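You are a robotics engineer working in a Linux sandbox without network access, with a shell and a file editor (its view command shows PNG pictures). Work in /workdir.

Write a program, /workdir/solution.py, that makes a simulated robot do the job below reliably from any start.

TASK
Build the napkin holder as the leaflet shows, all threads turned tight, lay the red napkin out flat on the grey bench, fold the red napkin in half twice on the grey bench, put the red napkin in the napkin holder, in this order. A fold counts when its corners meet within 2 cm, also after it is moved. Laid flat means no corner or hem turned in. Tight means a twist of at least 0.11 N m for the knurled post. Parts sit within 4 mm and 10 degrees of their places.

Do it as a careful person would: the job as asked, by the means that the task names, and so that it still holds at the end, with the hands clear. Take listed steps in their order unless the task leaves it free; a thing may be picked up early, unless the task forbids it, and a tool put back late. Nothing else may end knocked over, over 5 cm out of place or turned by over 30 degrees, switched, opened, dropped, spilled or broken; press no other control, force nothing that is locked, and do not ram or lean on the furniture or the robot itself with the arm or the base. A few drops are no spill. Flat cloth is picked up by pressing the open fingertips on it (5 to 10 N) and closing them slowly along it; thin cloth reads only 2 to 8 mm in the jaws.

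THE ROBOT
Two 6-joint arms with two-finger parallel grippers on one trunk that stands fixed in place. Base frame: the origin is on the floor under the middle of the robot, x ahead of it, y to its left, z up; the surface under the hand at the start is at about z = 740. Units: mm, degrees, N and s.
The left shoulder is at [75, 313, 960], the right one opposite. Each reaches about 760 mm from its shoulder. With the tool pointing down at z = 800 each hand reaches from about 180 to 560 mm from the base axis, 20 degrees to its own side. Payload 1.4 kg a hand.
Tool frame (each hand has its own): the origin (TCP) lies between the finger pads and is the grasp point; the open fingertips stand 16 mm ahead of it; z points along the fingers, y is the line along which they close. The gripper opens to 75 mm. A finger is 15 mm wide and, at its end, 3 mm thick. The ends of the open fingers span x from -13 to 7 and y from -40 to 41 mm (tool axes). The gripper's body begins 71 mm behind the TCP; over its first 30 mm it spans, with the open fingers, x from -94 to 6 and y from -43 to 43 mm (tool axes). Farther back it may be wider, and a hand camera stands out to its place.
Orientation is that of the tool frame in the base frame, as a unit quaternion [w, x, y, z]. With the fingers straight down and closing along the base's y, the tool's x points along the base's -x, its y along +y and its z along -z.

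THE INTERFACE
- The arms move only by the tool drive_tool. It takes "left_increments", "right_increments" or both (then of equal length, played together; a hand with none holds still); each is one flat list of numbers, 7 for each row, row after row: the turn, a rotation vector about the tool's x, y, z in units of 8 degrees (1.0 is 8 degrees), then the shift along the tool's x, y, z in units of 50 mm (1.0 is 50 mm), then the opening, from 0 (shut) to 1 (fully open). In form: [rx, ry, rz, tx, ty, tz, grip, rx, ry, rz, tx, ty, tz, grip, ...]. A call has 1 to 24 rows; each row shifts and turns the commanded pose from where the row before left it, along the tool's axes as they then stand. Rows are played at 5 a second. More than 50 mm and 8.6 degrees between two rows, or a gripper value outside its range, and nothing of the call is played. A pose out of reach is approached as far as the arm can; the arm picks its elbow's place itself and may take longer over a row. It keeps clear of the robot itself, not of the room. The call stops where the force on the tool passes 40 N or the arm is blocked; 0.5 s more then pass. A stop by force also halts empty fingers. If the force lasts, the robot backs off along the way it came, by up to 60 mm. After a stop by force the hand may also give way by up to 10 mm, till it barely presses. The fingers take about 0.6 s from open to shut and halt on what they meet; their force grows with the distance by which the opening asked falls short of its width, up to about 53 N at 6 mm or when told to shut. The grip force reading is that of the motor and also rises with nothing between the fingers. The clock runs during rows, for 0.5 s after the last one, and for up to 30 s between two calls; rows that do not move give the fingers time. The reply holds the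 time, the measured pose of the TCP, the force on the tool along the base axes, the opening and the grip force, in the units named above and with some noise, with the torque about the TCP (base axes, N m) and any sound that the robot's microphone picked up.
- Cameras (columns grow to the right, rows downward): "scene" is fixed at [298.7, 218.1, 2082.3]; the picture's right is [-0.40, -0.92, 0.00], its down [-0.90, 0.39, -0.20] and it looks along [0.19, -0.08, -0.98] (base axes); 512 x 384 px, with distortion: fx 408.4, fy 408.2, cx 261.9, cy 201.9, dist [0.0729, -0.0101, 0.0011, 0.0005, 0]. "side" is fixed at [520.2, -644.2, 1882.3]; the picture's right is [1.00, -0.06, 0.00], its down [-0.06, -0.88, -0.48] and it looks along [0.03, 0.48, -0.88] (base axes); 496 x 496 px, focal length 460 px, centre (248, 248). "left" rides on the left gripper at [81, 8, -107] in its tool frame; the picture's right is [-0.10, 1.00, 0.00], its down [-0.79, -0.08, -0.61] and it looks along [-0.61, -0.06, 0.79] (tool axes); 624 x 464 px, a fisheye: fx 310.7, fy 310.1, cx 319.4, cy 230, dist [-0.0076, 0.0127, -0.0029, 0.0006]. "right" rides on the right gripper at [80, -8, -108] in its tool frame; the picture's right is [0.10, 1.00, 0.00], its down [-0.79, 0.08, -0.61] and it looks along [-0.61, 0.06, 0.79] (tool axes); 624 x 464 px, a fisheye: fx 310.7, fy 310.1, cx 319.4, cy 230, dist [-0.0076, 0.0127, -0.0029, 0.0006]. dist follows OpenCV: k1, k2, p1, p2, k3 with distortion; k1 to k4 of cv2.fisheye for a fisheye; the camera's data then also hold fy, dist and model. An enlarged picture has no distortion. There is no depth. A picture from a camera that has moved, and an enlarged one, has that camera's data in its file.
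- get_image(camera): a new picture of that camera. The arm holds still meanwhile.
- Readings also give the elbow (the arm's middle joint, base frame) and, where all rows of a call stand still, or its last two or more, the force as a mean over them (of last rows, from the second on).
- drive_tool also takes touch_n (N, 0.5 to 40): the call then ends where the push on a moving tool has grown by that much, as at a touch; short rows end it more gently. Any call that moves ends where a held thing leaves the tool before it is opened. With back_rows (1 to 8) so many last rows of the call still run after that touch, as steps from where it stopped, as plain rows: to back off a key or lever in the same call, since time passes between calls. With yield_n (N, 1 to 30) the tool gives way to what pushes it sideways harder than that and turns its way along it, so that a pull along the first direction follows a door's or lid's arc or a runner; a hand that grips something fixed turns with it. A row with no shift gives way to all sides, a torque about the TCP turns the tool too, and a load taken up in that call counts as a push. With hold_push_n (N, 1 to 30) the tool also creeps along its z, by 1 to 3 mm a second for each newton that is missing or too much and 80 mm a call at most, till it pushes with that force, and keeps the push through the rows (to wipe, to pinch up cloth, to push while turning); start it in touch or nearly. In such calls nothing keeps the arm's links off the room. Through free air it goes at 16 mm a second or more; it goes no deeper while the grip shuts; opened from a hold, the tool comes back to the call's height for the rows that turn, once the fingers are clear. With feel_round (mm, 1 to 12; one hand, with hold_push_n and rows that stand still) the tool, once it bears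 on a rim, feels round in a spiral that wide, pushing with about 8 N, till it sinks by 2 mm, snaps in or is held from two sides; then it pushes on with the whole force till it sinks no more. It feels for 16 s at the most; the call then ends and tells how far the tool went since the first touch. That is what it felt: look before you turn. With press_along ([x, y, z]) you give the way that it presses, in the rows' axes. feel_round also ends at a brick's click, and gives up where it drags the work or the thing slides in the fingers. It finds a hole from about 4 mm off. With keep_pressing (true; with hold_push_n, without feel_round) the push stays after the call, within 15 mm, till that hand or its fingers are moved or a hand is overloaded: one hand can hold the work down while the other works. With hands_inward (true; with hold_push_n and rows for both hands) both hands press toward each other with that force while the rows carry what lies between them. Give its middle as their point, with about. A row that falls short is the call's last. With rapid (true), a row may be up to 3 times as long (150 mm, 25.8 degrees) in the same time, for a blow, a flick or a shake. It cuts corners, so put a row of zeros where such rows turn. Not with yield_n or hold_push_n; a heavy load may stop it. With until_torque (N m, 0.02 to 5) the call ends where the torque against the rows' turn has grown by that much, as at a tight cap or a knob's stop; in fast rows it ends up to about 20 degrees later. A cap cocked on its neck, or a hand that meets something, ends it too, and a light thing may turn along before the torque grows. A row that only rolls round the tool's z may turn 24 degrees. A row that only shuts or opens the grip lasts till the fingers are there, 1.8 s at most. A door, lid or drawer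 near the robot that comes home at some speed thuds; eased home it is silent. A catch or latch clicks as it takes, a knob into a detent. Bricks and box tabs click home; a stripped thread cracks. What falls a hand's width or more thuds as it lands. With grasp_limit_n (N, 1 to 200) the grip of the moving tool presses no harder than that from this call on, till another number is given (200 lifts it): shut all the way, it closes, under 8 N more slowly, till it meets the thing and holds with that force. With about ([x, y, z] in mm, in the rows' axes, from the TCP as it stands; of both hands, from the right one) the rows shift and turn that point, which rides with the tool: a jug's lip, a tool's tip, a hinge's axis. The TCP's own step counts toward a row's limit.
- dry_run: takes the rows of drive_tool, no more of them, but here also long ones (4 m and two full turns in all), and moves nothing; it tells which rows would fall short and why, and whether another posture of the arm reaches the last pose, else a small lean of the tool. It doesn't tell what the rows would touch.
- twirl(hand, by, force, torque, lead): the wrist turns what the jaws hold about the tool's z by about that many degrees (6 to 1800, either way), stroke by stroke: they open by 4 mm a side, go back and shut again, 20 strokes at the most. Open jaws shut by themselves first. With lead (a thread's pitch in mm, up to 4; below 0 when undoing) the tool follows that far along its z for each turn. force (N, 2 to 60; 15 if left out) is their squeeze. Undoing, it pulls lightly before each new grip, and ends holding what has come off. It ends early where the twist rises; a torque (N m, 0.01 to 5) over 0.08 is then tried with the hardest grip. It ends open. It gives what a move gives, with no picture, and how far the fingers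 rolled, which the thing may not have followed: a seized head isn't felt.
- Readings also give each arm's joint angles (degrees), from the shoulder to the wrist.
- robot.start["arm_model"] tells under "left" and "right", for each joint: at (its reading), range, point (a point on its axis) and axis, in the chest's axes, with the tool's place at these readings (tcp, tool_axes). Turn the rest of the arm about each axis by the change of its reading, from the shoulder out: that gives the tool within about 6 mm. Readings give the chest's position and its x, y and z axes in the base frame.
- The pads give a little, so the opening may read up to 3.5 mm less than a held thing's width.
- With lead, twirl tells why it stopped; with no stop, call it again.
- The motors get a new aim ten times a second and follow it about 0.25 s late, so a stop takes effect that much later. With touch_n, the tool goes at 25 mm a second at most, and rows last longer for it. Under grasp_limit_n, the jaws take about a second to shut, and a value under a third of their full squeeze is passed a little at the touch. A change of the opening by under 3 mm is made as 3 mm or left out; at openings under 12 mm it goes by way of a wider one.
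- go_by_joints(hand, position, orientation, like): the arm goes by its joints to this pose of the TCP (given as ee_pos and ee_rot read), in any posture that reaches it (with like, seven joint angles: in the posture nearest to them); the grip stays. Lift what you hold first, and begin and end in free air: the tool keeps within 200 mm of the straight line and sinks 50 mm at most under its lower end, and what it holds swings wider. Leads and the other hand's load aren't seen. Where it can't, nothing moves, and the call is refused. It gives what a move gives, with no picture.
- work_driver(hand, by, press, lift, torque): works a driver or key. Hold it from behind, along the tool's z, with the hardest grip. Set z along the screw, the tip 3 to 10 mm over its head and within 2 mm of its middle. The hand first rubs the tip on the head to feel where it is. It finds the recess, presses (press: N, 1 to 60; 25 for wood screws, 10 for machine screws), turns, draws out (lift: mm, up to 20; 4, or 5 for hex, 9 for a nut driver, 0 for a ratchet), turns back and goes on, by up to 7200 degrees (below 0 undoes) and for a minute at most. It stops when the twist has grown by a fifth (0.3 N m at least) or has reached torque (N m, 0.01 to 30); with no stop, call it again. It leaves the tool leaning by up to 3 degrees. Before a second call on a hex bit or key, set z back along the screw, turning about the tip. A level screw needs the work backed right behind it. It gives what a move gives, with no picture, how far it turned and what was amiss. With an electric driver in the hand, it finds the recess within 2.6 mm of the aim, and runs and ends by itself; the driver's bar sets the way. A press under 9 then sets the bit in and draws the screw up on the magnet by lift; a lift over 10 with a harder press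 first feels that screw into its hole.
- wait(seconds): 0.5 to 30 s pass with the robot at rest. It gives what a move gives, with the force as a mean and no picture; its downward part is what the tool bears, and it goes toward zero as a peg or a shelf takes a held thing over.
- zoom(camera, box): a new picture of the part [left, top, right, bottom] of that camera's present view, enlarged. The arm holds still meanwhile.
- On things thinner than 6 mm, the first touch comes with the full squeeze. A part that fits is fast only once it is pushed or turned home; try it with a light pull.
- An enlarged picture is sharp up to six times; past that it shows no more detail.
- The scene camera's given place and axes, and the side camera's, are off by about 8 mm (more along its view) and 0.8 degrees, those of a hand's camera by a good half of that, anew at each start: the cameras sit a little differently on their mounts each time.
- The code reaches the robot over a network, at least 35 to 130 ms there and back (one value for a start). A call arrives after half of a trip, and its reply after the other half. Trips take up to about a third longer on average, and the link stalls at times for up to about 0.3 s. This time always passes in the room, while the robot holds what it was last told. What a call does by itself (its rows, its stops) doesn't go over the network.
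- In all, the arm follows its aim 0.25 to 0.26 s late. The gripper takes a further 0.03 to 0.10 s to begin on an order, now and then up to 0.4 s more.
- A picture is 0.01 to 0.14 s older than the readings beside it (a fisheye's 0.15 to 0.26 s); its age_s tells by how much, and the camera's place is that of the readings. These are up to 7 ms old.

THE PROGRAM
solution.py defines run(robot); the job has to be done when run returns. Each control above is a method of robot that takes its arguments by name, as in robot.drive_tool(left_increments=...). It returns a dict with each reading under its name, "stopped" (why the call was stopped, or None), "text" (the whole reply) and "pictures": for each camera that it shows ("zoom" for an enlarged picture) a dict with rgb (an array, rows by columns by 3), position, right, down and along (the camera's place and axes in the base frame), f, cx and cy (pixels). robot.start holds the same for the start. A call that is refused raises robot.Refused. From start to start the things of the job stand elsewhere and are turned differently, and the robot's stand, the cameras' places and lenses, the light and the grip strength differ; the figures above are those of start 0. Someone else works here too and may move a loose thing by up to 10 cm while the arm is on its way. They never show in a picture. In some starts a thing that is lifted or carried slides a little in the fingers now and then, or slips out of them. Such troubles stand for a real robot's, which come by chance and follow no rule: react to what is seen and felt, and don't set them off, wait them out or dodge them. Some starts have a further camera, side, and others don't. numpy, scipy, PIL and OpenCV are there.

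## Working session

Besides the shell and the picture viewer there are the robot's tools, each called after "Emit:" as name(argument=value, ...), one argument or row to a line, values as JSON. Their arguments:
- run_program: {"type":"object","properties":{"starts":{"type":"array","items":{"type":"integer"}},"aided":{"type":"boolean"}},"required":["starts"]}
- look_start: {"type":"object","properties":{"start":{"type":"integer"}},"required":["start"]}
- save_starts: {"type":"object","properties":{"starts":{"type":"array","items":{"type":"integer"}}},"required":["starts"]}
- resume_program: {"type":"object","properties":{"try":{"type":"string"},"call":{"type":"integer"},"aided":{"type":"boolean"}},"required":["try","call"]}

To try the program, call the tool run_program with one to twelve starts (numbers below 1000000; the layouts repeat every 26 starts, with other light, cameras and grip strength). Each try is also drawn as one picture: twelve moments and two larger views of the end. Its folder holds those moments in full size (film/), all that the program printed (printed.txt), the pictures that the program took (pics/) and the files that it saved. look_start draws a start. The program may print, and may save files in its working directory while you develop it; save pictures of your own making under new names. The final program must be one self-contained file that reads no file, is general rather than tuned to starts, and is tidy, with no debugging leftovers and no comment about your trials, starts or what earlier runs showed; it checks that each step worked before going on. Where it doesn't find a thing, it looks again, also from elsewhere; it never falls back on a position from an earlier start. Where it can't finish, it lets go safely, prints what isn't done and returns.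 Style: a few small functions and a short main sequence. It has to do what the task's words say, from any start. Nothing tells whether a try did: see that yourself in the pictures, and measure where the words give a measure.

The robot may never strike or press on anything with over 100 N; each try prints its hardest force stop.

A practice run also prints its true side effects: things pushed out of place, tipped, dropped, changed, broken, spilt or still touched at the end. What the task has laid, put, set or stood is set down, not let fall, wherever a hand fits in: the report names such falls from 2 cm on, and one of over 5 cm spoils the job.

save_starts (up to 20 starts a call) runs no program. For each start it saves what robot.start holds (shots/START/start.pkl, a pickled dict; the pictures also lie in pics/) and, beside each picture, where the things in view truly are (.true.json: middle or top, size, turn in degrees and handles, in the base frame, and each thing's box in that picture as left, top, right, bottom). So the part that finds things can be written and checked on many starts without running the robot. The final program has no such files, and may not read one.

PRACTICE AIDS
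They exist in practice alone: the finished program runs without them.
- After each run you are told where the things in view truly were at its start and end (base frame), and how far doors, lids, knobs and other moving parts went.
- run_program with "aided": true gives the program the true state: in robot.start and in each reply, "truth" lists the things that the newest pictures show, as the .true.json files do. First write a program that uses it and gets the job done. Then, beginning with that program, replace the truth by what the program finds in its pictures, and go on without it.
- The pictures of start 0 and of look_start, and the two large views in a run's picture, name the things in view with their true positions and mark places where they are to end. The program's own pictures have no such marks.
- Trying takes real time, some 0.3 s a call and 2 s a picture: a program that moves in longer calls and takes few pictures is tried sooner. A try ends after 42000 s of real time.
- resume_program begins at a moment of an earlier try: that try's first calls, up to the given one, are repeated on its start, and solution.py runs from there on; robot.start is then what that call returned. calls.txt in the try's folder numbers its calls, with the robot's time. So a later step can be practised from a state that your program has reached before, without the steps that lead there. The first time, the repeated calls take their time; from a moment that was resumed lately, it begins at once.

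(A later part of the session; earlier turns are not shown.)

```bash
cd /workdir && cat src/h_handling.py
```

```text
# ---------------------------------------------------------------- carrying the napkin
# Pinches hold the ends of a ridge. A ridge's pose has y along the ridge and x toward the cloth that trails.

PINCH_OPENING = 42.0
HEM_INSET, SIDE_INSET = 7.0 + PINCH_OPENING / 2, 11.0  # from the hems to the middle of a pinch, along and across its closing way
PLEAT, JAM = 1.1, 4.5  # closer jaws hold no pleat, and wider ones have jammed on a pleat with a flat top
LEANS = np.arange(0, 101, 2.5)

# Where a ridge goes as the hanging cloth is pulled out: back and up from its last place, and the fingers' lean toward the cloth.
# It waits at the hang, goes through the swing at a stop per row, and slowly through the touchdown. Then the jaws open by `parting`.
# `rise` gives the shares of the way to the hang that are gone at half height, at full height, and later.
Pull = collections.namedtuple("Pull", "hang swing touchdown parting rise", defaults=[(0.2, 0.4, 0.7)])
HEM_PULL = Pull([(359, 355, 40), (359, 335, 40)], [(231, 297, 36), (124, 202, 25), (39, 91, 12)], [(-10, 44, 7), (-20, 29, 5), (-10, 10, 3), (0, 2, 0)], 55)
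ROUGH_PULL = Pull([(290, 372, 0), (290, 352, 0)], [(175, 325, 0), (80, 240, -5), (22, 130, -12), (5, 50, -15)], [(0, 13, -15)], 55)
FOLD_PULL = Pull([(245, 208, 22), (245, 188, 22)], [(165, 168, 22), (100, 100, 24), (58, 46, 27)], [(28, 17, 30), (0, 10, 30)], 18)
STOW_PULL = Pull([(174, 228, 18), (176, 196, 18), (203, 190, 18)], [(130, 165, 18), (70, 100, 17), (34, 46, 16)], [(12, 17, 15), (0, 8, 14)], 18, (0.05, 0.15, 0.6))


def within_reach(hand, tools, most=14.0, slack=5.0):
    """The tool poses, leaning outward about the fingertips as far as the reach needs, by `most` from one to the next."""
    tips = tools[:, :3, 3] + tools[:, :3, :3] @ FINGERTIPS
    axes = unit(np.cross((tips - shoulder(hand.side)) * [1, 1, 0], Z))

    def leant(leans):
        turns = Rotation.from_rotvec((axes * leans[..., None]).reshape(-1, 3), degrees=True).as_matrix()
        out = np.tile(tools, (len(leans), 1, 1, 1))
        out[..., :3, :3] = turns.reshape(len(leans), -1, 3, 3) @ tools[:, :3, :3]
        out[..., :3, 3] = tips - out[..., :3, :3] @ FINGERTIPS
        return out

    room = hand.slack(leant(LEANS[:, None]))
    need = LEANS[np.argmax(room >= np.minimum(slack, room.max(0)), 0)]
    order = np.arange(len(need))
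    return leant((need - most * np.abs(order[:, None] - order)).max(1)[None])[0], need


def sweep(rig, stops, step=30.0, **options):
    """Move hands together through poses, given as equally long lists."""
    paths = {hand: [] for hand in stops}
    last = {hand: hand.aim for hand in stops}
    for goals in zip(*stops.values()):
        count = max(len(hand.line(goal, step, last[hand])) for hand, goal in zip(stops, goals))
        for hand, goal in zip(stops, goals):
            paths[hand] += [(blend(last[hand], goal, (i + 1) / count), hand.opening) for i in range(count)]
            last[hand] = goal
    return rig.drive(paths, **options)


def bench_room(room, points, overhang=0.0):
    """How far points of the bench top are from its edges and from the things on it."""
    edges = (BENCH_SIZE / 2 + overhang - np.abs(carry(inv(room.bench), points)[..., :2])).min(-1)
    things = room.clutter + [Block(room.holder, (HOLDER_HALF, HOLDER_HALF, 99)), Block(room.board, (*BOARD_HALF, 99))]
    return np.min([edges] + [block.distance(points) for block in things], 0)


def part_gap(room, tools, widths):
    """How near a hand that goes through poses comes to the parts that stand in the holder."""
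    balls = place_balls(tools, np.concatenate([hand_balls(width) for width in widths]))
    balls = np.linspace(balls[:-1], balls[1:], 4)
    balls = balls[within(balls[..., :3], room.holder, HOLDER_HALF + 50) & (balls @ [0, 0, 1, -1] < BENCH_Z + 95)]
    return min(((block.distance(balls[:, :3]) - balls[:, 3]).min(initial=99) for part in room.parts for block in part.blocks()), default=99)


def free_place(room, size, yaw, wanted, overhang=0.0):
    """A place for a rectangle of cloth, clear of other things and near a wanted point."""
    spots = carry(turn(Z, yaw), box(*(np.linspace(-s / 2, s / 2, 11) for s in size), (0,)))
    middles = box(np.arange(300, 620, 10), np.arange(-200, 240, 10), (CLOTH_Z,))
    margins = bench_room(room, middles[:, None] + spots, overhang).min(1)
    scores = np.minimum(margins, 18 + margins / 10) - norm((middles[:, :2] - wanted) * [0.15, 0.05])
    return flat_pose(*middles[scores.argmax(), :2], yaw, CLOTH_Z)


# `skew` is that of the cloth there, to the ridge. An exact pinch is aimed by the hand's camera, and an even one has to draw in both sides alike.
# `tilt` lowers the finger that stands ahead on the closing way. At a brim the fingers lean outward with their straight sides to the cloth,
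# so as to take nothing but the lower layer's hem.
Pinch = collections.namedtuple("Pinch", "place closing cost skew exact even opening press tilt drift brim leans",
                               defaults=(0.0, 0.0, True, False, PINCH_OPENING, 12.0, 1.5, 0.0, False, (0, 10, 20, 27, 38)))


class Carry:
    """A way for the hands to take the napkin by a ridge and bring that through `stops`. `pinches` gives the choices for each of its ends."""

    roll = 0.0  # the fingers' lean toward the cloth as they take it
    berth = 7.0  # the least distance to keep from the holder's parts

    def __init__(self, room, pinches, inward, widest=0.0):
        self.room, self.grips, self.cost = room, {}, np.inf
        places = np.array([choices[0].place for choices in pinches])
        if len(places) == 2:
            inward = square_to(places[1] - places[0]) * np.sign(square_to(places[1] - places[0]) @ inward)
        self.start = flat_pose(*places.mean(0), heading(inward), level(room, places.mean(0)))
        self.span = self.width = norm(places[-1] - places[0])
        self.widest = max(widest, self.span) * (len(places) - 1)
        self.pinches = {np.sign(square_to(inward) @ (choices[0].place - places.mean(0))): choices for choices in pinches}
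        self.shifts = dict.fromkeys(room.rig.hands, 0.0)

    def tools(self, hand, sign, pinch, grip, span):
        righting = swivel(Z, -pinch.skew * np.clip(np.arange(len(self.stops) - 1) / 2, 0, 1))
        tools, leans = within_reach(hand, moved(self.stops[1:] @ shift(y=sign * span / 2) @ righting @ grip, self.shifts[hand]))
        return np.r_[[self.start @ shift(y=sign * self.span / 2) @ turn(Y, -self.roll) @ grip], tools], leans

    def ways(self, hand, sign, most=9):
        """The cheapest ways in which a hand can carry one end: (cost, tool poses, pinch, grip)."""
        found, outward = [], sign * self.start[:3, 1]
        options = [(pinch.cost + (lean / 13) ** 2, pinch, flat_pose(*pinch.place, heading(pinch.closing), level(self.room, pinch.place) + abs(lean) / 10)
                    @ turn(X, lean) @ turn(Z, yaw) @ DOWN @ pose(-FINGERTIPS))
                   for pinch in self.pinches[sign] for lean in {*pinch.leans, *np.negative(pinch.leans)} for yaw in (90, -90)]
        options = [(cost + max(0, 280 - self.span) * max(0, 0.45 + outward @ tool[:3, 2]) / 4 * abs(sign), pinch, tool)
                   for cost, pinch, tool in options if not pinch.brim or (outward @ tool[:3, [0, 2]]).max() < 0]
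        for cost, pinch, tool in sorted(options, key=lambda option: option[0]):
            if len(found) < most and hand.slack(tool) > 2.5:
                grip = inv(self.start @ shift(y=sign * self.span / 2)) @ tool
                paths, leans = zip(*[self.tools(hand, sign, pinch, grip, span) for span in {self.span, self.widest}])
                tools, leans = np.concatenate(paths), np.concatenate(leans)
                margin = hand.slack(tools).min()
                if margin > 1:
                    margin = min(margin, self.room.clearance(hand, moved(tools, (8 + self.roll / 3) * Z), pinch.opening, other=False)[0],
                                 self.room.clearance(hand, moved(tools[1:], 8 * Z), self.parting, other=False).min(),
                                 trunk_gap(hand, hand.pushing(tools[0], -pinch.press * Z, FINGERTIPS), hand_balls(pinch.opening)) + 11)
                if margin > 1:
                    gaps = [part_gap(self.room, np.array([moved(tools[0], 30 * Z), tools[0]]), (0, pinch.opening))]
                    margin = min(margin, 1 + (min(gaps + [part_gap(self.room, path, (0, self.parting)) for path in paths]) - self.berth) / 3)
                if margin > 1:
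                    found.append((cost + leans.max() / 6 + leans[-1] / 4 + 2 * max(0, 5 - margin), tools, pinch, grip))
        return found

    def plan(self, hand=None):
        """Choose the grips, for both hands or for the given one; the cost stays infinite where there are none."""
        hands = [hand] if hand else self.room.rig.hands
        signs = [0] if hand else [hand.side * np.sign(self.stops[:, 1, 1].sum()) for hand in hands]
        for ways in sorted(itertools.product(*map(self.ways, hands, signs)), key=lambda ways: sum(way[0] for way in ways)):
            cost = sum(way[0] for way in ways)
            if cost < self.cost and len(ways) == 2:
                gap = min(arms_apart(dict(zip(hands, tools))) for tools in zip(ways[0][1], ways[1][1]))
                cost += np.inf if gap < 6 else max(0, 20 - gap) / 3
            if cost < self.cost:
                self.cost, self.grips = cost, {hand: (sign, *way[2:]) for hand, sign, way in zip(hands, signs, ways)}
        return self

    def turned(self, way):
        """Where a direction of the napkin points after the move."""
        return turn(Z, heading(self.stops[-1, :3, 1]) - heading(self.start[:3, 1]))[:2, :2] @ way

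    def paths(self, first, last=None):
        return {hand: self.tools(hand, *grip, self.width)[0][first:last] for hand, grip in self.grips.items()}

    def approach(self, cloth, openings):
        """Bring the hands over their places, and see that the napkin still lies there."""
        require(self.grips, "the hands cannot reach the napkin")
        for hand, path in self.paths(0, 1).items():
            travel(self.room, hand, moved(backed(path[0], 25), 25 * Z), openings[hand])
        require(lies_still(self.room, cloth), "the napkin has been moved")


class Drape(Carry):
    """Pinch the napkin, lift it till it hangs, and pull it out on the bench. As the jaws open, the trailing finger stands still."""

    def __init__(self, room, pinches, inward, end, pull, widest=0.0):
        super().__init__(room, pinches, inward, widest)
        self.end, self.pull, self.parting = end, pull, pull.parting
        back, height, lean = pull.hang[0]
        lift = [blend(self.start, end @ shift(back), share) @ shift(z=z) @ turn(Y, -share * lean)
                for share, z in zip((0, 0, *pull.rise, 1), (0, 50, 0.55 * height, *[height + 25] * 3))]
        lay = [end @ shift(x, 0, z) @ turn(Y, -lean) for x, z, lean in pull.hang + pull.swing + pull.touchdown]
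        self.stops = np.array(lift + lay + [lay[-1] @ shift(-pull.parting / 2, 0, z) for z in (0, 70)])

    def held(self):
        return all(hand.width > PLEAT for hand in self.grips)

    def take(self, cloth):
        """Returns by how much the hands' own cameras corrected their places, or nothing if a hand has no hold."""
        return take_pleats(self.room.rig, cloth, {hand: (path[0], self.grips[hand][1]) for hand, path in self.paths(0, 1).items()})

    def through(self, first, last, step):
        """Go through stops; where the robot halts on the way, go on from the next one."""
        hand = next(iter(self.grips))
        for _ in range(3):
            if not sweep(self.room.rig, self.paths(first, last), step):
                break
            path = self.paths(first, last)[hand]
            first += min(len(path) - 1, norm(path[:, :3, 3] - at(hand.pose)).argmin() + 1)

    def play(self, cloth):
        rig, (swing, landing) = self.room.rig, 6 + np.cumsum((len(self.pull.hang), len(self.pull.swing)))
        self.approach(cloth, {hand: grip[1].opening for hand, grip in self.grips.items()})
        shifts = self.take(cloth)
        require(shifts, "a pinch did not take")
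        self.shifts = shifts
        self.through(1, 6, 40)
        if self.widest > self.span and self.held():
            self.stretch()
        self.through(6, 7, 30)
        rig.update(rig.robot.wait(seconds=1.0))
        watch_hang(self)
        self.through(7, swing, 15)
        for hand in self.grips:
            hand.catch_up()
        rig.drive({hand: [(tool, 0) for tool in path] for hand, path in self.paths(swing, landing).items()}, rapid=True)
        self.through(landing, -2, 14)
        print("   down", [hand.width for hand in self.grips])
        self.leave()

    def stretch(self):
        """Move the hands apart till the soft arms begin to lag, as the cloth between them comes taut."""
        left, right = self.room.rig.hands
        lags = [norm(at(left.aim) - at(right.aim)) - norm(at(left.pose) - at(right.pose))]
        while self.width < self.widest and self.held() and lags[-1] < min(lags) + 7:
            self.width = min(self.width + 12, self.widest)
            sweep(self.room.rig, self.paths(5, 6))
            lags.append(norm(at(left.aim) - at(right.aim)) - norm(at(left.pose) - at(right.pose)))
        self.width -= max(0, lags[-1] - min(lags) - 5)

    def leave(self):
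        rig, paths, shares = self.room.rig, self.paths(-3), np.linspace(0, 1, 2 + self.parting // 15)[1:]
        opening = {hand: [(blend(*path[:2], share), share * self.parting) for share in shares] for hand, path in paths.items()}
        rising = {hand: [(blend(*path[1:], share), self.parting) for share in (0, 0.35, 1)] for hand, path in paths.items()}
        if rig.drive({hand: opening[hand] + rising[hand] for hand in paths}):
            rig.drive({hand: rising[hand][:1] * 3 + rising[hand] for hand in paths})
        rig.drive({hand: [(path[-1], max(self.parting, PINCH_OPENING))] * 2 for hand, path in paths.items()})


class Tweak(Drape):
    """Pinch the upper layer of the folded napkin beside the crease, and draw it back a little over the lower one."""

    parting = 30

    def __init__(self, room, pinches):
        Carry.__init__(self, room, [[pinch] for pinch in pinches], pinches[0].closing)
        self.stops = np.array([self.start @ shift(x, 0, z) for x, z in ((0, 0), (4, 6), (-11, 4), (-11, 50))])

    def play(self, cloth):
        self.approach(cloth, {hand: grip[1].opening for hand, grip in self.grips.items()})
        self.shifts = self.take(cloth)
        require(self.shifts, "a pinch did not take")
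        self.through(1, 2, 10)
        self.room.rig.settle({hand: path[0] for hand, path in self.paths(1, 2).items()}, 2.0, 1)
        watch_pinch(self.room.rig, 'pulled')
        self.leave()


class Scoop(Drape):
    """Take a folded napkin by its last fold: the lower finger skims the bench and gets under the fold as the jaws shut."""

    roll, berth = 28.0, 1.0
    bite = ((-8, 30), (-2, 26), (4, 20), (8, 14), (10, 0), (10, 0), (10, 0))  # the lower fingertip's way from the fold, and the opening

    def take(self, cloth):
        rig, paths, shifts = self.room.rig, self.paths(0, 1), dict.fromkeys(self.grips, np.zeros(3))

        def tool(hand, ahead, opening, rise):
            return moved(paths[hand][0], self.start[:3, :3] @ (ahead * X + turn(Y, -self.roll)[:3, 0] * max(opening, 3) / 2 + rise * Z) + shifts[hand])

        hovers = lambda: {hand: tool(hand, *self.bite[0], 10) for hand in paths}
        sweep(rig, {hand: [hover] for hand, hover in hovers().items()}, 20)
        rig.settle(hovers(), 2.0, 1)
        shifts = {hand: seen_shift(hand, cloth, self.grips[hand][1], shifts[hand]) for hand in paths}
        rig.settle(hovers(), 1.3, 3)
        lags = {hand: at(hand.aim) - at(hover) for hand, hover in hovers().items()}
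        rig.drive({hand: [(hand.pushing(moved(tool(hand, *self.bite[0], rise), lags[hand]), -force * Z, FINGERTIPS), hand.opening)
                          for rise, force in ((6, 0), (3, 0), (1, 1), (0, 3), (0, 4))] for hand in paths})
        watch_pinch(rig, 'before')
        floors = {hand: np.clip((carry(hand.pose, FINGERTIPS) - carry(tool(hand, *self.bite[0], 0), FINGERTIPS))[2], -4, 9) for hand in paths}
        print("   floors", [(carry(hand.pose, FINGERTIPS) - carry(tool(hand, *self.bite[0], 0), FINGERTIPS), hand.force.round()) for hand in paths])
        push = 2 * self.start[:3, 0] - 4 * Z
        rows = {hand: [(hand.pushing(moved(tool(hand, *step, floors[hand]), lags[hand]), push, FINGERTIPS), step[1]) for step in self.bite] for hand in paths}
        stop = rig.drive(rows)
        if stop:
            rig.drive({hand: rows[hand][-4:] for hand in paths})
        wait_for_squeeze(rig, paths)
        print("   scooped", stop and stop[:60], [hand.width for hand in paths], [(carry(hand.pose, FINGERTIPS) - carry(tool(hand, *self.bite[-1], floors[hand]), FINGERTIPS), hand.force.round()) for hand in paths])
        watch_pinch(rig, 'shut')
        self.shifts, bites = shifts, {hand: [moved(hand.pose, 4 * Z)] for hand in paths}
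        if self.held():
            self.through(1, 2, 25)
        if not self.held():
            sweep(rig, bites, 15)
        return shifts if self.held() else {}


class Slide(Carry):
    """Press a fingertip of each hand on the napkin at two spots, and move these on the bench: both by a motion, or apart till they are `widest`."""

    parting = 0

    def __init__(self, room, spots, motion=np.eye(4), widest=0.0):
        along = unit(spots[1] - spots[0])
        pinches = [[Pinch(spot, turn(Z, by)[:2, :2] @ along, opening=0, press=6) for by in range(0, 180, 30)] for spot in spots]
        super().__init__(room, pinches, square_to(along), widest)
        shares = np.linspace(0, 1, 2 + int(apart(self.start, motion @ self.start)[1] / 5))
        self.stops = np.array([blend(self.start, motion @ self.start, share) for share in shares])

    def play(self, cloth):
        rig, paths = self.room.rig, self.paths(0)
        self.approach(cloth, dict.fromkeys(paths, 0))
        for width in np.arange(self.widest, self.span, -8)[::-1]:
            self.width = width
            paths = {hand: [*paths[hand], *path] for hand, path in self.paths(-1).items()}
        sweep(rig, {hand: [moved(path[0], 6 * Z)] for hand, path in paths.items()}, 20)
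        rig.settle({hand: moved(path[0], 6 * Z) for hand, path in paths.items()}, 2.0, 1)

        def pressed(hand, index, by, share=1.0):
            return hand.pushing(moved(paths[hand][index], by), -share * self.grips[hand][1].press * Z, FINGERTIPS), 0

        steps = [(0, 3 * Z, 0), (0, 0, 0), (0, 0, 0.3), (0, 0, 0.7), *((i, 0) for i in range(len(paths[rig.left])))]
        if not rig.drive({hand: [pressed(hand, *step) for step in steps] for hand in paths}):
            lags = {hand: np.clip(carry(path[-1], FINGERTIPS) - carry(hand.pose, FINGERTIPS), -18, 18) * [1, 1, 0] for hand, path in paths.items()}
            print("   lags", [lag.round() for lag in lags.values()])
            rig.drive({hand: [pressed(hand, -1, share * lag) for share in (0.5, 1)] for hand, lag in lags.items()})
        sweep(rig, {hand: [moved(hand.pose, rise * Z) for rise in (0, 10, 50)] for hand in paths}, 20)


def take_pleats(rig, cloth, targets):
    """Pinch, and pinch anew where the jaws are empty, jammed, or off the middle that they are to hold; returns the corrections of all hands, or of none."""
    shifts, tilts = dict.fromkeys(targets, np.zeros(3)), {hand: pinch.tilt for hand, (_, pinch) in targets.items()}
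    deeper = dict(shifts)
    for other_tilt in (3.0, 0.0, 1.5, 1.5):
        pinches = {hand: pinch for hand, (_, pinch) in targets.items()}
        tools = {hand: moved(tool @ pose(FINGERTIPS) @ turn(X, tilts[hand] * np.sign(tool[:2, 1] @ pinch.closing)) @ pose(-FINGERTIPS), 8 * Z + deeper[hand])
                 for hand, (tool, pinch) in targets.items()}
        sweep(rig, {hand: [moved(tool, shifts[hand])] for hand, tool in tools.items()}, 20)
        rig.settle({hand: moved(tool, shifts[hand]) for hand, tool in tools.items()}, 2.0, 1)
        shifts.update({hand: seen_shift(hand, cloth, pinch, shifts[hand]) for hand, pinch in pinches.items() if pinch.exact})
        for hand, tool in tools.items():
            shifts[hand] = next((share * shifts[hand] for share in (1, 0.7, 0.4) if hand.slack(moved(tool, share * shifts[hand])) > 0), 0 * Z)
        rig.settle({hand: moved(tool, shifts[hand]) for hand, tool in tools.items()}, 1.3, 3)
        watch_pinch(rig, 'before')
        press_and_close(rig, pinches)
        watch_pinch(rig, 'shut')
        for hand, pinch in pinches.items():
            miss = off_middle(hand, cloth, pinch) if pinch.even and hand.width > PLEAT else 0.0
            print("   pinched", hand.name, "tilt", round(tilts[hand], 1), "width", hand.width, *["miss", round(miss, 1)] * pinch.even)
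            tilts[hand] = tilts[hand] - np.clip(miss / 7, -1.3, 1.3) if pinch.even else other_tilt
            if hand.width > PLEAT and (not pinch.even or abs(miss) < 7.5 and hand.width < JAM):
                del targets[hand]
            elif pinch.even and hand.width <= PLEAT:
                deeper[hand] = deeper[hand] + 3 * np.r_[unit(cloth.centre - pinch.place), 0]
        if not targets:
            return {hand: shifts[hand] + deeper[hand] for hand in shifts}
        if all(pinch.even for pinch in pinches.values()):
            press_and_open(rig, {hand: pinches[hand] for hand in targets})
        else:
            let_go(rig, {hand: pinches[hand].opening for hand in targets}, 6)
    return {}


def press_through(rig, rests, pinches, steps):
    """Press the fingertips on the cloth by shares of the full press and at openings, with a jiggle that keeps the joints from sticking."""
    return rig.drive({hand: [(hand.pushing(drifted(rests[hand], pinch, width), -share * pinch.press * Z, FINGERTIPS) @ shift(0.6 * (i % 2)), width)
                             for i, (share, width) in enumerate(steps(hand))] for hand, pinch in pinches.items()})


def drifted(tool, pinch, width):
    return moved(tool, np.r_[pinch.closing, 0] * pinch.drift * (pinch.opening - width) / 2)


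def press_and_close(rig, pinches):
    rests = {hand: moved(hand.aim, -9 * Z) for hand in pinches}
    press_through(rig, rests, pinches, lambda hand: [(share, hand.opening) for share in (0, 0.3, 0.6, 1, 1)])
    if press_through(rig, rests, pinches, lambda hand: [(1, width) for width in (*np.arange(hand.opening, 11, -5)[1:], 0, 0)]):
        press_through(rig, rests, pinches, lambda hand: [(1, hand.width)] * 2 + [(1, 0)] * 3)
    sweep(rig, {hand: [drifted(rest, pinches[hand], 0)] for hand, rest in rests.items()}, 15)
    wait_for_squeeze(rig, pinches)


def press_and_open(rig, pinches):
    """Undo pinches, so that the cloth lies flat again."""
    rests = {hand: hand.aim for hand in pinches}
    press_through(rig, rests, pinches, lambda hand: [(0.5, width) for width in (0, 0, *np.linspace(12, pinches[hand].opening, 7), pinches[hand].opening)])
    sweep(rig, {hand: [rest, moved(rest, 8 * Z)] for hand, rest in rests.items()}, 15)


def wait_for_squeeze(rig, hands):
    for _ in range(8):
        if any(hand.squeeze < 25 and hand.width > PLEAT for hand in hands):
            rig.update(rig.robot.wait(seconds=0.7))


def let_go(rig, openings, height):
    rig.drive({hand: [(backed(hand.aim, by), width) for by, width in ((6, hand.opening), (6, opening), (6, opening), (height, opening))]
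               for hand, opening in openings.items()})
```

```bash
cd /workdir && cat src/g_cloth.py; cat tests/hooks.py tests/full0.py tests/lab0.py tests/lab2.py; ./st.sh 159
```

```text
# ---------------------------------------------------------------- seeing the napkin

NAPKIN, DIAGONAL, CLOTH_Z = 375.0, 530.0, BENCH_Z + 2
STRIPES, FIRST_STRIPE, UNEVEN = 50.0, 38.5, 3.7  # from stripe to stripe; from a hem to the first, and how much more or less at opposite hems
# A kink of the outline. `true` is near 1 at a flat corner of the napkin, and `likely` also at one of which just the plain end shows.
Tip = collections.namedtuple("Tip", "place ways angle true likely")


def redness(logs):
    """High on the napkin, low on its stripes, and about nil on grey and on wood."""
    return logs @ np.float32([1.0, -1.7, 0.7])


def square_to(way):
    return np.array([-way[1], way[0]])


def strip(start, way, steps, aside):
    """Points at steps along a way, each in a row that reaches aside."""
    return start + steps[:, None, None] * way + aside


def stripe_wave(reds, steps):
    """The stripes of a strip as a complex wave, whose angle tells where they lie."""
    profile = reds.mean(1)
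    return (profile.mean() - profile) @ np.exp(2j * np.pi * steps / STRIPES)


def wave_shift(wave):
    return np.angle(wave) * STRIPES / (2 * np.pi)


class Cloth:
    """The napkin as it lies in a plan of the bench."""

    def __init__(self, plan, grey):
        self.plan, self.level, cell = plan, plan.points[0, 0, 2], plan.cell
        red = redness(plan.logs - grey)
        self.red = red = (red - np.median(red[plan.seen & (red < 0.2)])) * plan.seen
        strong = cv2.morphologyEx(np.uint8(red > 0.35), cv2.MORPH_OPEN, disc(3 / cell))
        mask = cv2.morphologyEx(strong, cv2.MORPH_CLOSE, disc(16 / cell)) | cv2.dilate(strong, disc(16 / cell)) & (red > 0.08)
        mask = np.uint8(cv2.GaussianBlur(np.float32(mask), (0, 0), 2 / cell) > 0.7)
        contour = max(cv2.findContours(mask, cv2.RETR_EXTERNAL, cv2.CHAIN_APPROX_NONE)[0], key=cv2.contourArea, default=None)
        require(contour is not None and cv2.contourArea(contour) * cell ** 2 > 8000, "the napkin is not in sight")
        self.mask = cv2.drawContours(np.zeros_like(mask), [contour], 0, 1, -1)
        self.depth = cv2.distanceTransform(self.mask, cv2.DIST_L2, 5) * cell
        self.share = self.mask.sum() * (cell / NAPKIN) ** 2
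        self.centre = plan.place(np.argwhere(self.mask).mean(0))
        line = ndimage.gaussian_filter1d(plan.place(contour[:, 0, ::-1]), 1.5, axis=0, mode="wrap")
        gone = np.r_[0, np.cumsum(norm(np.diff(line, axis=0)))]
        self.outline = np.stack([np.interp(np.arange(0, gone[-1]), gone, c) for c in line.T], -1)
        slope = sum(part * cv2.Sobel(cv2.GaussianBlur(red, (0, 0), 1.5 / cell), -1, *order) for part, order in ((1, (0, 1)), (1j, (1, 0))))
        self.weave = slope ** 4 / (np.abs(slope) ** 2 + 1e-6) * (self.depth > 5)

    def read(self, image, points):
        cells = self.plan.cells(points)[..., ::-1]
        return sample(np.float32(image), cells.reshape(len(cells), -1, 2)).reshape(cells.shape[:-1])

    def squareness(self, where, way):
        """From -1 to 1, how well the stripes in a part of the plan run along and across a direction."""
        weave = self.weave[where]
        return (weave.sum() / complex(*unit(way)) ** 4).real / (np.abs(weave).sum() + 1e-3)

    def tips(self, arm=26):
        ahead, behind = (unit(np.roll(self.outline, s, 0) - self.outline) for s in (-arm, arm))
        angles = np.degrees(np.arccos(np.clip((ahead * behind).sum(1), -1, 1)))
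        angles[self.read(self.mask, self.outline + 8 * unit(ahead + behind)) < 0.5] = 180
        return [self.tip(i, angles[i]) for i in np.flatnonzero((angles == ndimage.minimum_filter1d(angles, arm, mode="wrap")) & (angles < 155))]

    def tip(self, index, angle):
        sides = [np.take(self.outline, index + s * np.arange(8, 52), 0, mode="wrap") for s in (1, -1)]
        ways = np.array([unit(side[22:].mean(0) - side[:22].mean(0)) for side in sides])
        bent = max(np.ptp(side @ square_to(way)) for side, way in zip(sides, ways))
        place = sides[0].mean(0) + ways[0] * np.linalg.lstsq(np.c_[ways[0], -ways[1]], sides[1].mean(0) - sides[0].mean(0), rcond=None)[0][0]
        stripes = self.squareness(norm(self.plan.points[..., :2] - place) < 70, turn(Z, 45)[:2, :2] @ ways.sum(0))
        steps = np.arange(12, 12 + STRIPES)
        tucks = [wave_shift(stripe_wave(self.read(self.red, strip(place, way, steps, steps[::4, None] * other)), steps - FIRST_STRIPE)) for way, other in (ways, ways[::-1])]
        flaws = np.array([abs(ways[0] @ ways[1]) / 0.35, bent / 7, norm(place - self.outline[index]) / 12, (1 - stripes) / 0.7, *np.divide(tucks, 9)])
        true, inside = np.exp(-(flaws ** 4).sum()), self.depth > 2.5
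        plain = np.percentile(np.r_[0, self.red[inside & (norm(self.plan.points[..., :2] - self.outline[index]) < 20)]], 8) / np.percentile(self.red[inside], 75)
        return Tip(place if flaws[2] < 0.7 else self.outline[index], ways, angle, true, max(true, 1 / (1 + np.exp(1 + angle / 40 - 4.6 * plain))))

    def rectangle(self):
        """The pose of the smallest rectangle round the napkin, with y along its longer sides, and its size."""
        middle, size, angle = cv2.minAreaRect(np.float32(self.outline))
        return flat_pose(*middle, angle + 90 * (size[0] > size[1])), np.sort(size)

    def side(self, way):
        """The rectangle's axis that is nearest to a direction, its middle, and its half size along that axis."""
        frame, size = self.rectangle()
        axis = np.abs(way @ frame[:2, :2]).argmax()
        return frame[:2, axis] * np.sign(frame[:2, axis] @ way), at(frame)[:2], size[axis] / 2

    def corner(self, way):
        return self.outline[np.argmax(self.outline @ way)]

    def edge(self, near, outward):
        """Where a line through a point near the outline leaves the napkin."""
        line = near + np.arange(25, -60, -0.5)[:, None] * outward
        return line[np.argmax(self.read(self.mask, line) > 0.5)]

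    def bow(self, a, b):
        """How far the outline strays from the straight line between two of its points."""
        return norm(np.linspace(a, b, 24)[:, None] - self.outline).min(1).max()

    def margin(self, way, aside=0.0):
        """How far the top layer's first stripe is from the edge that lies in a direction."""
        (outward, middle, half), steps = self.side(way), np.arange(22, 22 + 2 * STRIPES)
        edge = self.edge(middle + half * outward + aside * square_to(outward), outward)
        reds = self.read(self.red, strip(edge, -outward, steps, np.arange(-15, 16, 3)[:, None] * square_to(outward)))
        return STRIPES + wave_shift(stripe_wave(reds, steps))


def in_holder(room, places):
    return within(places @ np.eye(2, 3), room.holder, HOLDER_HALF)


def level(room, place):
    """The height of cloth that lies at a place, on the bench or in the holder."""
    return CLOTH_Z + HOLDER_TOP * in_holder(room, place)


def find_napkin(room):
    """Look at the napkin from above, with the hands out of the way."""
    park(room, *room.rig.hands)
    wide = room.rig.overview()
    rough = Cloth(bench_plan(room, wide, CLOTH_Z, 2.0), room.grey)
    low, high = rough.outline.min(0) - 30, rough.outline.max(0) + 30
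    near = room.rig.zoom(wide, box(*zip(low, high), (CLOTH_Z,)))
    return Cloth(Plan(near, level(room, rough.centre), low, high, 1.0), room.grey)


def lies_still(room, cloth):
    """Whether no red shows from above beside the place where the napkin lay."""
    plan = bench_plan(room, room.rig.overview(), CLOTH_Z, 3.0)
    red = plan.points[cv2.erode(np.uint8((redness(plan.logs - room.grey) > 0.5) & plan.seen), disc(1)) > 0][:, :2]
    return sum(cv2.pointPolygonTest(np.float32(cloth.outline[::4]), tuple(point), True) < -10 for point in red) * plan.cell ** 2 < 1000


def seen_shift(hand, cloth, pinch, guess, reach=18):
    """How far the hand's own camera finds the cloth round a pinch from where the plan has it. Raised cloth matches less well, and seems
    to lie farther from the camera; for an even pinch, only the shift along the closing way is then taken."""
    view = hand.picture()
    plan = Plan(view, cloth.level, pinch.place + guess[:2] - 64, pinch.place + guess[:2] + 64, 1.0)
    valid = plan.seen & ~shaded(plan, view, place_balls(hand.pose, hand_balls(hand.width)[:-8]))
    points = np.dstack(np.mgrid[:128 + 2 * reach, :128 + 2 * reach]) + plan.low - reach - guess[:2]
    scores = cv2.matchTemplate(cloth.read(cloth.red, points), cv2.GaussianBlur(redness(plan.logs), (0, 0), 1.5), cv2.TM_CCOEFF_NORMED, mask=np.uint8(valid))
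    best = np.unravel_index(np.nan_to_num(scores).argmax(), scores.shape)
    print("   seen", hand.name, reach - np.array(best), scores[best], valid.mean())
    trusted = np.outer(pinch.closing, pinch.closing) if pinch.even and scores[best] < 0.93 else np.eye(2)
    return guess + np.r_[trusted @ (reach - np.array(best)), 0.0] * (scores[best] > 0.75)


def off_middle(hand, cloth, pinch):
    """By the stripes in the hand's picture, how far along its closing way the shut jaws stand from the cloth's point that was to be pinched."""
    view, tip, steps = hand.picture(), carry(hand.pose, FINGERTIPS)[:2], 27 + hand.width / 2 + np.arange(STRIPES)
    aside = np.arange(0, 16, 2)[:, None] * square_to(pinch.closing) * np.sign(square_to(pinch.closing) @ (cloth.centre - pinch.place))
    pulls = []
    for way in (pinch.closing, -pinch.closing):
        pixels = view.project(np.pad(strip(tip, way, steps, aside), [(0, 0), (0, 0), (0, 1)], constant_values=CLOTH_Z))
        seen = stripe_wave(redness(np.log(sample(view.rgb, pixels) + 20.0)), steps)
        planned = stripe_wave(cloth.read(cloth.red, strip(pinch.place, way, steps + pinch.opening / 2 - 2, aside)), steps)
        pulls.append(wave_shift(planned / seen))
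    return (pulls[0] - pulls[1]) / 2
CAP = 5100
def tcs(room):
    t = things(room.rig, 'red napkin'); return np.array(t[0]['own_corners']) + room.off if t else np.zeros((4, 3))
def pair_gaps(tc): return sorted(round(float(norm(tc[a] - tc[b]))) for a, b in itertools.combinations(range(4), 2))
def state(room, frame):
    tc = tcs(room); p = carry(inv(frame), tc)
    return f'{pair_gaps(tc)[1]:3d} {pair_gaps(tc)[-1]:3d} x' + ' '.join('%4.0f' % v for v in p[:, 0]) + ' y' + ' '.join('%4.0f' % v for v in p[:, 1]) + ' z' + ' '.join('%3.0f' % v for v in p[:, 2])
def _wrap():
    g = globals(); o = dict(g)
    def find_napkin(room):
        c = o['find_napkin'](room); z = c.view = room.rig.last_zoom; count[0] += 1; c.name = f'n{count[0]:02d}'
        z.truth = things(room.rig, 'red napkin'); z.grey = room.grey; z.off = room.off; z.level = c.level; z.holder = room.holder; keep(z, c.name)
        c.open = z.truth[0]['lies_open'] if z.truth else -1; c.tc = tcs(room); cur['c'] = c
        if 'move' in cur: print('ST laid', state(room, cur['move'].start if isinstance(cur['move'], Tweak) else getattr(cur['move'], 'end', cur['move'].stops[-1])))
        if story and story[-1][0].isdigit(): return c
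        checkpoint(room, c.name); clock(room, f'{c.name} open {c.open} share {c.share:.2f} size {c.rectangle()[1].round()}')
        gp = pair_gaps(c.tc)
        tell(f'{count[0]}:' + (f'{c.share * 100:.0f}%' if not z.truth else f'<{gp[-1]}>' if gp[-1] < 60 else f'({gp[0]},{gp[1]})' if gp[1] < 45 else f'{c.open * 100:.0f}'))
        return c
    def persist(room, what, step, recover, most=10):
        def guarded(f):
            def call():
                hot(room.rig.robot)
                try: return f()
                except Failed as e: tell(f'[{str(e)[:28]}]'); raise
                except Exception as e:
                    print(_tb.format_exc()); tell(f'BUG {e!r}'[:60])
                    raise Mishap('bug')
            return call
        return o['persist'](room, what, guarded(step), guarded(recover), most)
    def build_holder(room):
        o['build_holder'](room); checkpoint(room, 'built'); clock(room, 'built'); tell(f'BUILT{(_tm.time() - cur["t0"]) / 60:.0f}')
    def drag_holder(room, *a):
        tell('drag'); return o['drag_holder'](room, *a)
    def fold_twice(room, flat):
        tell(f'FLAT{(_tm.time() - cur["t0"]) / 60:.0f}'); return o['fold_twice'](room, flat)
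    def stow(room, folds):
        o['stow'](room, folds); tell(f'DONE{(_tm.time() - cur["t0"]) / 60:.0f}')
    first, gap = Folds.check_first, Folds.gap
    def note(f, c):
        c.view.ways = f.inward, f.opened; c.view.own = [c.margin(w) - f.brim(c, w) for w in (f.opened, square_to(f.opened), -f.opened, -square_to(f.opened))]; keep(c.view, c.name)
    def check_first(f, c):
        note(f, c); tell('b' + ','.join('%.0f' % f.brim(c, f.opened, a) for a in (150, 0, -150))); first(f, c)
    def gapped(f, c):
        note(f, c); g = gap(f, c); tell(f'e{g:.0f}'); return g
    Folds.check_first, Folds.gap = check_first, gapped
    def player(play):
        def wrapped(d, cloth):
            kind = ('STOW' if d.end[2, 3] > 748 else 'R') if isinstance(d, Scoop) else {HEM_PULL[0][0]: 'H', ROUGH_PULL[0][0]: 'u' if any(p[1].opening == 36 for p in d.grips.values()) else 'r', FOLD_PULL[0][0]: 'F'}[d.pull[0][0]] if hasattr(d, 'pull') else 'w' if isinstance(d, Tweak) else 's' if d.widest > d.span else 'T'
            tell(kind + '*' * (len(d.grips) == 1)); cur['move'] = d; print('ST from', state(d.room, d.start), round(d.cost) if d.grips else None, at(d.start).round(), at(d.stops[-1]).round())
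            cloth.view.marks = [(p[1].place - 19 * p[1].closing, p[1].place + 19 * p[1].closing) for p in d.grips.values()]; keep(cloth.view, cloth.name)
            return play(d, cloth)
        return wrapped
    Drape.play, Slide.play, Tweak.play = player(Drape.play), player(Slide.play), player(Tweak.play)
    g.update(find_napkin=find_napkin, persist=persist, build_holder=build_holder, drag_holder=drag_holder, fold_twice=fold_twice, stow=stow)
_wrap()
def snap(room, name, cams):
    for cam in cams:
        try: v = room.rig.picture(cam) if cam == 'side' else getattr(room.rig, cam).picture()
        except Exception: continue
        cv2.imwrite(f'{cur["c"].name}_{name}_{cam}.jpg', v.rgb[..., ::-1])
def watch_hang(d):
    if d.pull[0][0][1] < 300:
        d.room.rig.robot.get_image(camera='scene'); print('ST hang', state(d.room, d.end @ shift(d.pull[0][0][0], 0, d.pull[0][0][1])), 'stretch', round(d.width - d.span, 1)); snap(d.room, 'hang', ['left'])
def watch_pinch(rig, name):
    d = cur['move']
    if name != 'before' and isinstance(d, Tweak):
        rig.robot.get_image(camera='scene'); print('ST', name[:4], state(d.room, d.start))
    if isinstance(d, (Tweak, Scoop)) or any(g[1].brim for g in d.grips.values()): snap(d.room, name, [h.name for h in d.grips][:1 + (name == 'shut')])
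class Stop(BaseException): pass
_hot = [_tm.time()]; story = []; count = [0]; cur = {}
def hot(robot):
    stops = open('/workdir/stop').read().split() if _os.path.exists('/workdir/stop') else []
    if str(start_no()) in stops or 'all' in stops or _tm.time() - robot.t0 > CAP: raise Stop()
    if _os.path.exists('/workdir/hot.py') and _os.path.getmtime('/workdir/hot.py') != _hot[0]:
        _hot[0] = _os.path.getmtime('/workdir/hot.py'); exec(compile(open('/workdir/hot.py').read(), 'hot.py', 'exec'), globals()); print('[hot]'); return True
_zoom = Rig.zoom
def _zoom2(s, *a, **k):
    s.last_zoom = _zoom(s, *a, **k); return s.last_zoom
Rig.zoom = _zoom2
def tell(s):
    story.append(s); print('STORY', s); open('story.txt', 'w').write(' '.join(story) + f' | {(_tm.time() - cur["t0"]) / 60:.0f}min\n')
_survey = survey
def survey(room):
    _survey(room); robot = room.rig.robot; cur['room'] = room
    d = [(at(p) - t['centre'])[:2] for n, p in (('napkin holder', room.holder), ('rail board', room.board)) for t in robot.truth if t['name'] == n and 'centre' in t]
    room.off = np.r_[np.mean(d, 0), 0] if d else np.zeros(3); checkpoint(room, 'surveyed'); clock(room, 'surveyed')
_run = run
@guard
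def run(robot):
    cur['t0'] = robot.t0
    try: hot(robot); _run(robot)
    except Stop: tell('STOPPED')
    finally: tell('END'); say(open('story.txt').read())
def loose_blocks(room):
    out = []
    for t in room.rig.robot.truth:
        if 'centre' in t and t['name'] in ('wire rail', 'name plate', 'knurled post'):
            half = {'wire rail': (5, 85, 72), 'name plate': (40, 5, 50), 'knurled post': (22, 22, 30)}[t['name']]
            out.append(Block(flat_pose(*(np.array(t['centre']) + room.off)[:2], t['yaw']), half))
    return out
def unbuilt(robot):
    room = cur['room'] = surveyed(robot); park(room, *room.rig.hands); find_clutter(room); room.heap = []
    room.clutter += loose_blocks(room)
    return room
def lane(*a): return 999
def brims(c, opened, margin):
    b = np.array([wave_shift(c.margin(opened, s) / margin * np.exp(-2j * np.pi * 10 / 50)) + 10 for s in (150, 80, 0, -80, -150)]); print('ST brims', b.round()); return b
def gap(c, i): return pair_gaps(c.tc)[i]
@guard
def run(robot):
    cur['t0'] = robot.t0
    try:
        room = unbuilt(robot)
        for cycle in range(9):
            try: lab(room, spread(room, cycle > 0), cycle)
            except Failed as e: tell(f'{{{str(e)[:30]}}}')
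    except Stop: pass
    finally: tell('END')
CAP = 4100
STARTS = [54, 55, 80, 81, 106, 107, 132, 133, 158, 159, 184, 185]
def lab(room, flat, cycle):
    k = STARTS.index(start_no()) + cycle; LAB['inset'], LAB['opening'] = [(10, 48), (10, 38), (16, 44)][k % 3]; tell('ABC'[k % 3])
    folds = fold_twice(room, flat); good = 0
    for i in range(5):
        g = folds.gap(look(room)); good = (good + 1) * (g < MEETING)
        if good == 2: return tell('DONE')
        expect(g < MEETING + max(0, 12 - 4 * i), 'gap')
        folds.follow(make(room, 'relay', plan_relay, folds))
21:42
106: 1:24 r 2:69 H 3:98 B FLAT9 4:98 F 5:(1,5) b0,1,-1 w 7:(3,9) b5,4,-0 T 9:(3,8) b6,3,-1 F 10:<48> e49 {gap} 11:<48> u 12:(20,29) r 13:(8,9) H 14:(5,8) r 15:(5,10) r 16:47 r 17:45 r 18:53 r 19:57 H END | 72min
107: 1:24 r 2:74 H 3:99 C FLAT10 4:99 F 5:(3,6) b-0,-1,-1 w 7:(2,8) b1,6,-3 T 9:(3,7) b2,6,-2 F 10:<16> e15 11:<16> R 12:<13> e13 DONE 13:<13> u 14:45 r 15:32 r 16:38 H 17:93 s 18:95 A FLAT57 19:95 F 20:(4,13) b0,-2,-1 w 22:(14,18) b5,9,8 T 24:(13,18) b6,11,10 F END | 69min
132: 1:24 r 2:70 H 3:98 A FLAT13 4:98 F 5:(1,7) b0,-1,0 w 7:(4,14) b9,10,3 T 9:(4,12) b8,7,1 F 10:<12> e15 11:<12> R 12:<18> e22 13:<18> R 14:<18> e21 15:<18> R 16:<24> e31 {gap} 17:<24> u 18:51 r 19:61 r 20:60 r 21:60 r 22:60 r 23:54 r 24:52 r END | 70min
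133: 1:24 r 2:69 H 3:91 s 4:94 s 5:97 s 6:97 s 7:99 B FLAT11 8:99 F 9:(4,11) b1,-2,-3 w 11:(6,18) b6,7,-2 T 13:(6,17) b7,7,-2 F 14:<18> e25 15:<18> R [a pinch did not take] 16:<19> R 17:(4,42) e91 {gap} 18:(4,42) u 19:44 H 20:77 s 21:75 s 22:77 r 23:56 H 24:96 s 25:99 C FLAT47 26:99 F 27:(1,19) b-1,-0,-0 w 29:(9,20) b6,6,-1 T 31:(8,19) b6,7,-0 F 32:<23> e14 33:<23> R 34:<26> e11 DONE 35:<26> u 36:50 r END | 71min
158: 1:24 r 2:80 H 3:100 C FLAT11 4:100 F 5:(4,9) b0,-1,0 w 7:(4,13) b6,6,1 T 9:(4,13) b5,5,1 F 10:29 e115 {gap} 11:29 u 12:50 r 13:43 r 14:78 H 15:97 s 16:98 s 17:99 A FLAT45 18:99 F 19:(5,6) b-2,1,-1 w 21:(8,22) b11,6,3 T 23:(7,21) b11,5,2 F 24:<9> e14 25:<9> R 26:<8> e13 DONE 27:<8> u 28:56 r END | 69min
159: 1:24 r 2:69 H 3:94 s 4:100 A FLAT10 5:100 F 6:(2,4) b0,0,-0 w 8:(1,4) b1,0,-1 w 10:(3,5) b1,1,-1 w 12:(6,19) b14,9,-2 T 14:(6,17) b13,9,-1 F 15:<12> e14 16:<12> R 17:<16> e10 DONE 18:<16> u 19:46 r 20:57 H 21:98 B FLAT41 22:98 F 23:(15,33) b1,9,24 [the corners of the first fol] {the corners of the first fold } 25:(15,33) u [a pinch did not take] 26:(22,35) H 27:50 r 28:74 H END | 69min
184: 1:24 r 2:37 r 3:34 r 4:59 H 5:94 s 6:98 B FLAT26 7:98 F 8:(6,19) b-3,-1,-0 w 10:(14,22) b4,2,1 w 12:(21,31) b11,7,11 T 14:(22,30) b13,7,12 F 15:30 e100 {gap} 16:30 u 17:16 r 18:17 r END | 75min
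185: 1:24 r 2:72 H 3:100 C FLAT10 4:100 F 5:(5,6) b0,-1,-1 w 7:(6,7) b1,1,-1 w 9:(16,21) b15,15,12 T 11:(16,21) b14,16,11 F 12:<14> e23 13:<14> R 14:<13> e19 15:<13> R 16:<14> e17 DONE 17:<14> u 18:47 H 19:75 s 20:81 s 21:80 r [a pinch did not take] 22:81 r 23:69 H 24:95 s 25:98 A FLAT59 26:98 F 27:(2,10) b-0,-2,-1 w 29:(5,10) b-1,2,3 w END | 69min
54: 1:24 r 2:77 H 3:99 A FLAT9 4:99 F 5:(5,10) b1,0,0 w 7:(10,15) b12,11,4 T 9:(10,14) b11,11,4 F 10:<16> e10 11:<16> R 12:<13> e12 DONE 13:<13> u 14:50 H 15:67 r 16:45 H 17:97 B FLAT44 18:97 F 19:(1,4) b0,-0,-0 w 21:(4,12) b10,8,-0 T 23:(5,10) b11,7,1 F 24:<17> e16 25:<17> R 26:<13> e12 DONE 27:<13> u 28:53 r END | 72min
55: 1:24 r 2:72 H 3:93 s 4:97 B FLAT12 5:97 F 6:(3,14) b-1,-1,-2 w 8:(5,16) b6,7,-2 T 10:(5,16) b5,5,-2 F 11:<23> e21 12:<23> R 13:24 e31 {gap} 14:24 u 15:20 r 16:50 r 17:77 H 18:97 s 19:97 C FLAT52 20:97 F 21:(2,8) b-0,-0,-1 w 23:(9,18) b14,8,-1 T 25:(11,19) b14,8,-1 F 26:<49> e60 {gap} 27:<49> u END | 70min
80: 1:24 r 2:77 H 3:99 C FLAT9 4:99 F 5:(6,12) b-1,-1,1 w 7:(9,12) b4,2,-1 w 9:(14,22) b10,16,2 T 11:(13,22) b12,18,1 F 12:<23> e31 13:<23> R 14:<59> e32 {gap} 15:<59> u 16:18 r 17:25 r 18:41 r 19:55 r 20:22 r 21:21 r END | 72min
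81: 1:24 r 2:69 H 3:97 A FLAT11 4:97 F 5:(2,8) b0,-1,-1 w 7:(1,7) b2,0,-1 w 9:(5,8) b5,6,1 T 11:(5,7) b4,6,1 F 12:(4,28) e142 {gap} 13:(4,28) u 14:41 H 15:62 r 16:70 H 17:87 s 18:96 s 19:99 s 20:98 s 21:98 H 22:91 s 23:98 s 24:100 s 25:100 s 26:100 r 27:74 r 28:76 H END | 70min
```

```bash
cd /workdir/dev && cat pick.py | head -40; ../py pick.py 159 6 300 106/n11@ 106/n12@ 106/n13@ 106/n14@ 106/n15@ 106/n16@ 106/n17@ 106/n18@ 106/n19@ 132/n17@ 132/n18@ 132/n19@ 132/n20@ 132/n21@ 132/n22@ 132/n23@ 132/n24@ 80/n15@ 80/n16@ 80/n17@ 80/n18@ 80/n19@ 80/n20@ 80/n21@
```

```text
# pick.py RUN cols size start/name[:label] ...  -> a.png (name@ = plan view)
import sys,os
from vc import *
run,cols,size=sys.argv[1],int(sys.argv[2]),int(sys.argv[3])
tiles=[]
for it in sys.argv[4:]:
    it,_,lab=it.partition(':'); s,n=it.split('/'); r=f'{run}_start{s}'; tile=np.zeros((size,size,3),np.uint8)
    if os.path.exists(f'/workdir/runs/{r}/{n.rstrip("@")}.png'):
        if n.endswith('@'):
            c=cl(r,n[:-1]); im=drawcloth(c,c.tc,1,28); n+=' %.2f'%c.open
        else: im=np.array(Image.open(f'/workdir/runs/{r}/{n}.png').convert('RGB'))
        k=size/max(*im.shape[:2],430*('@' in n)); im=cv2.resize(im,None,fx=k,fy=k,interpolation=cv2.INTER_AREA)[:size,:size]; tile[:im.shape[0],:im.shape[1]]=im
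        cv2.putText(tile,f'{s} {n} {lab}',(2,size-5),0,.45,(255,255,0),1)
    tiles.append(tile)
while len(tiles)%cols: tiles.append(np.zeros((size,size,3),np.uint8))
save('/workdir/a.png',np.vstack([np.hstack(tiles[i:i+cols]) for i in range(0,len(tiles),cols)]))
```

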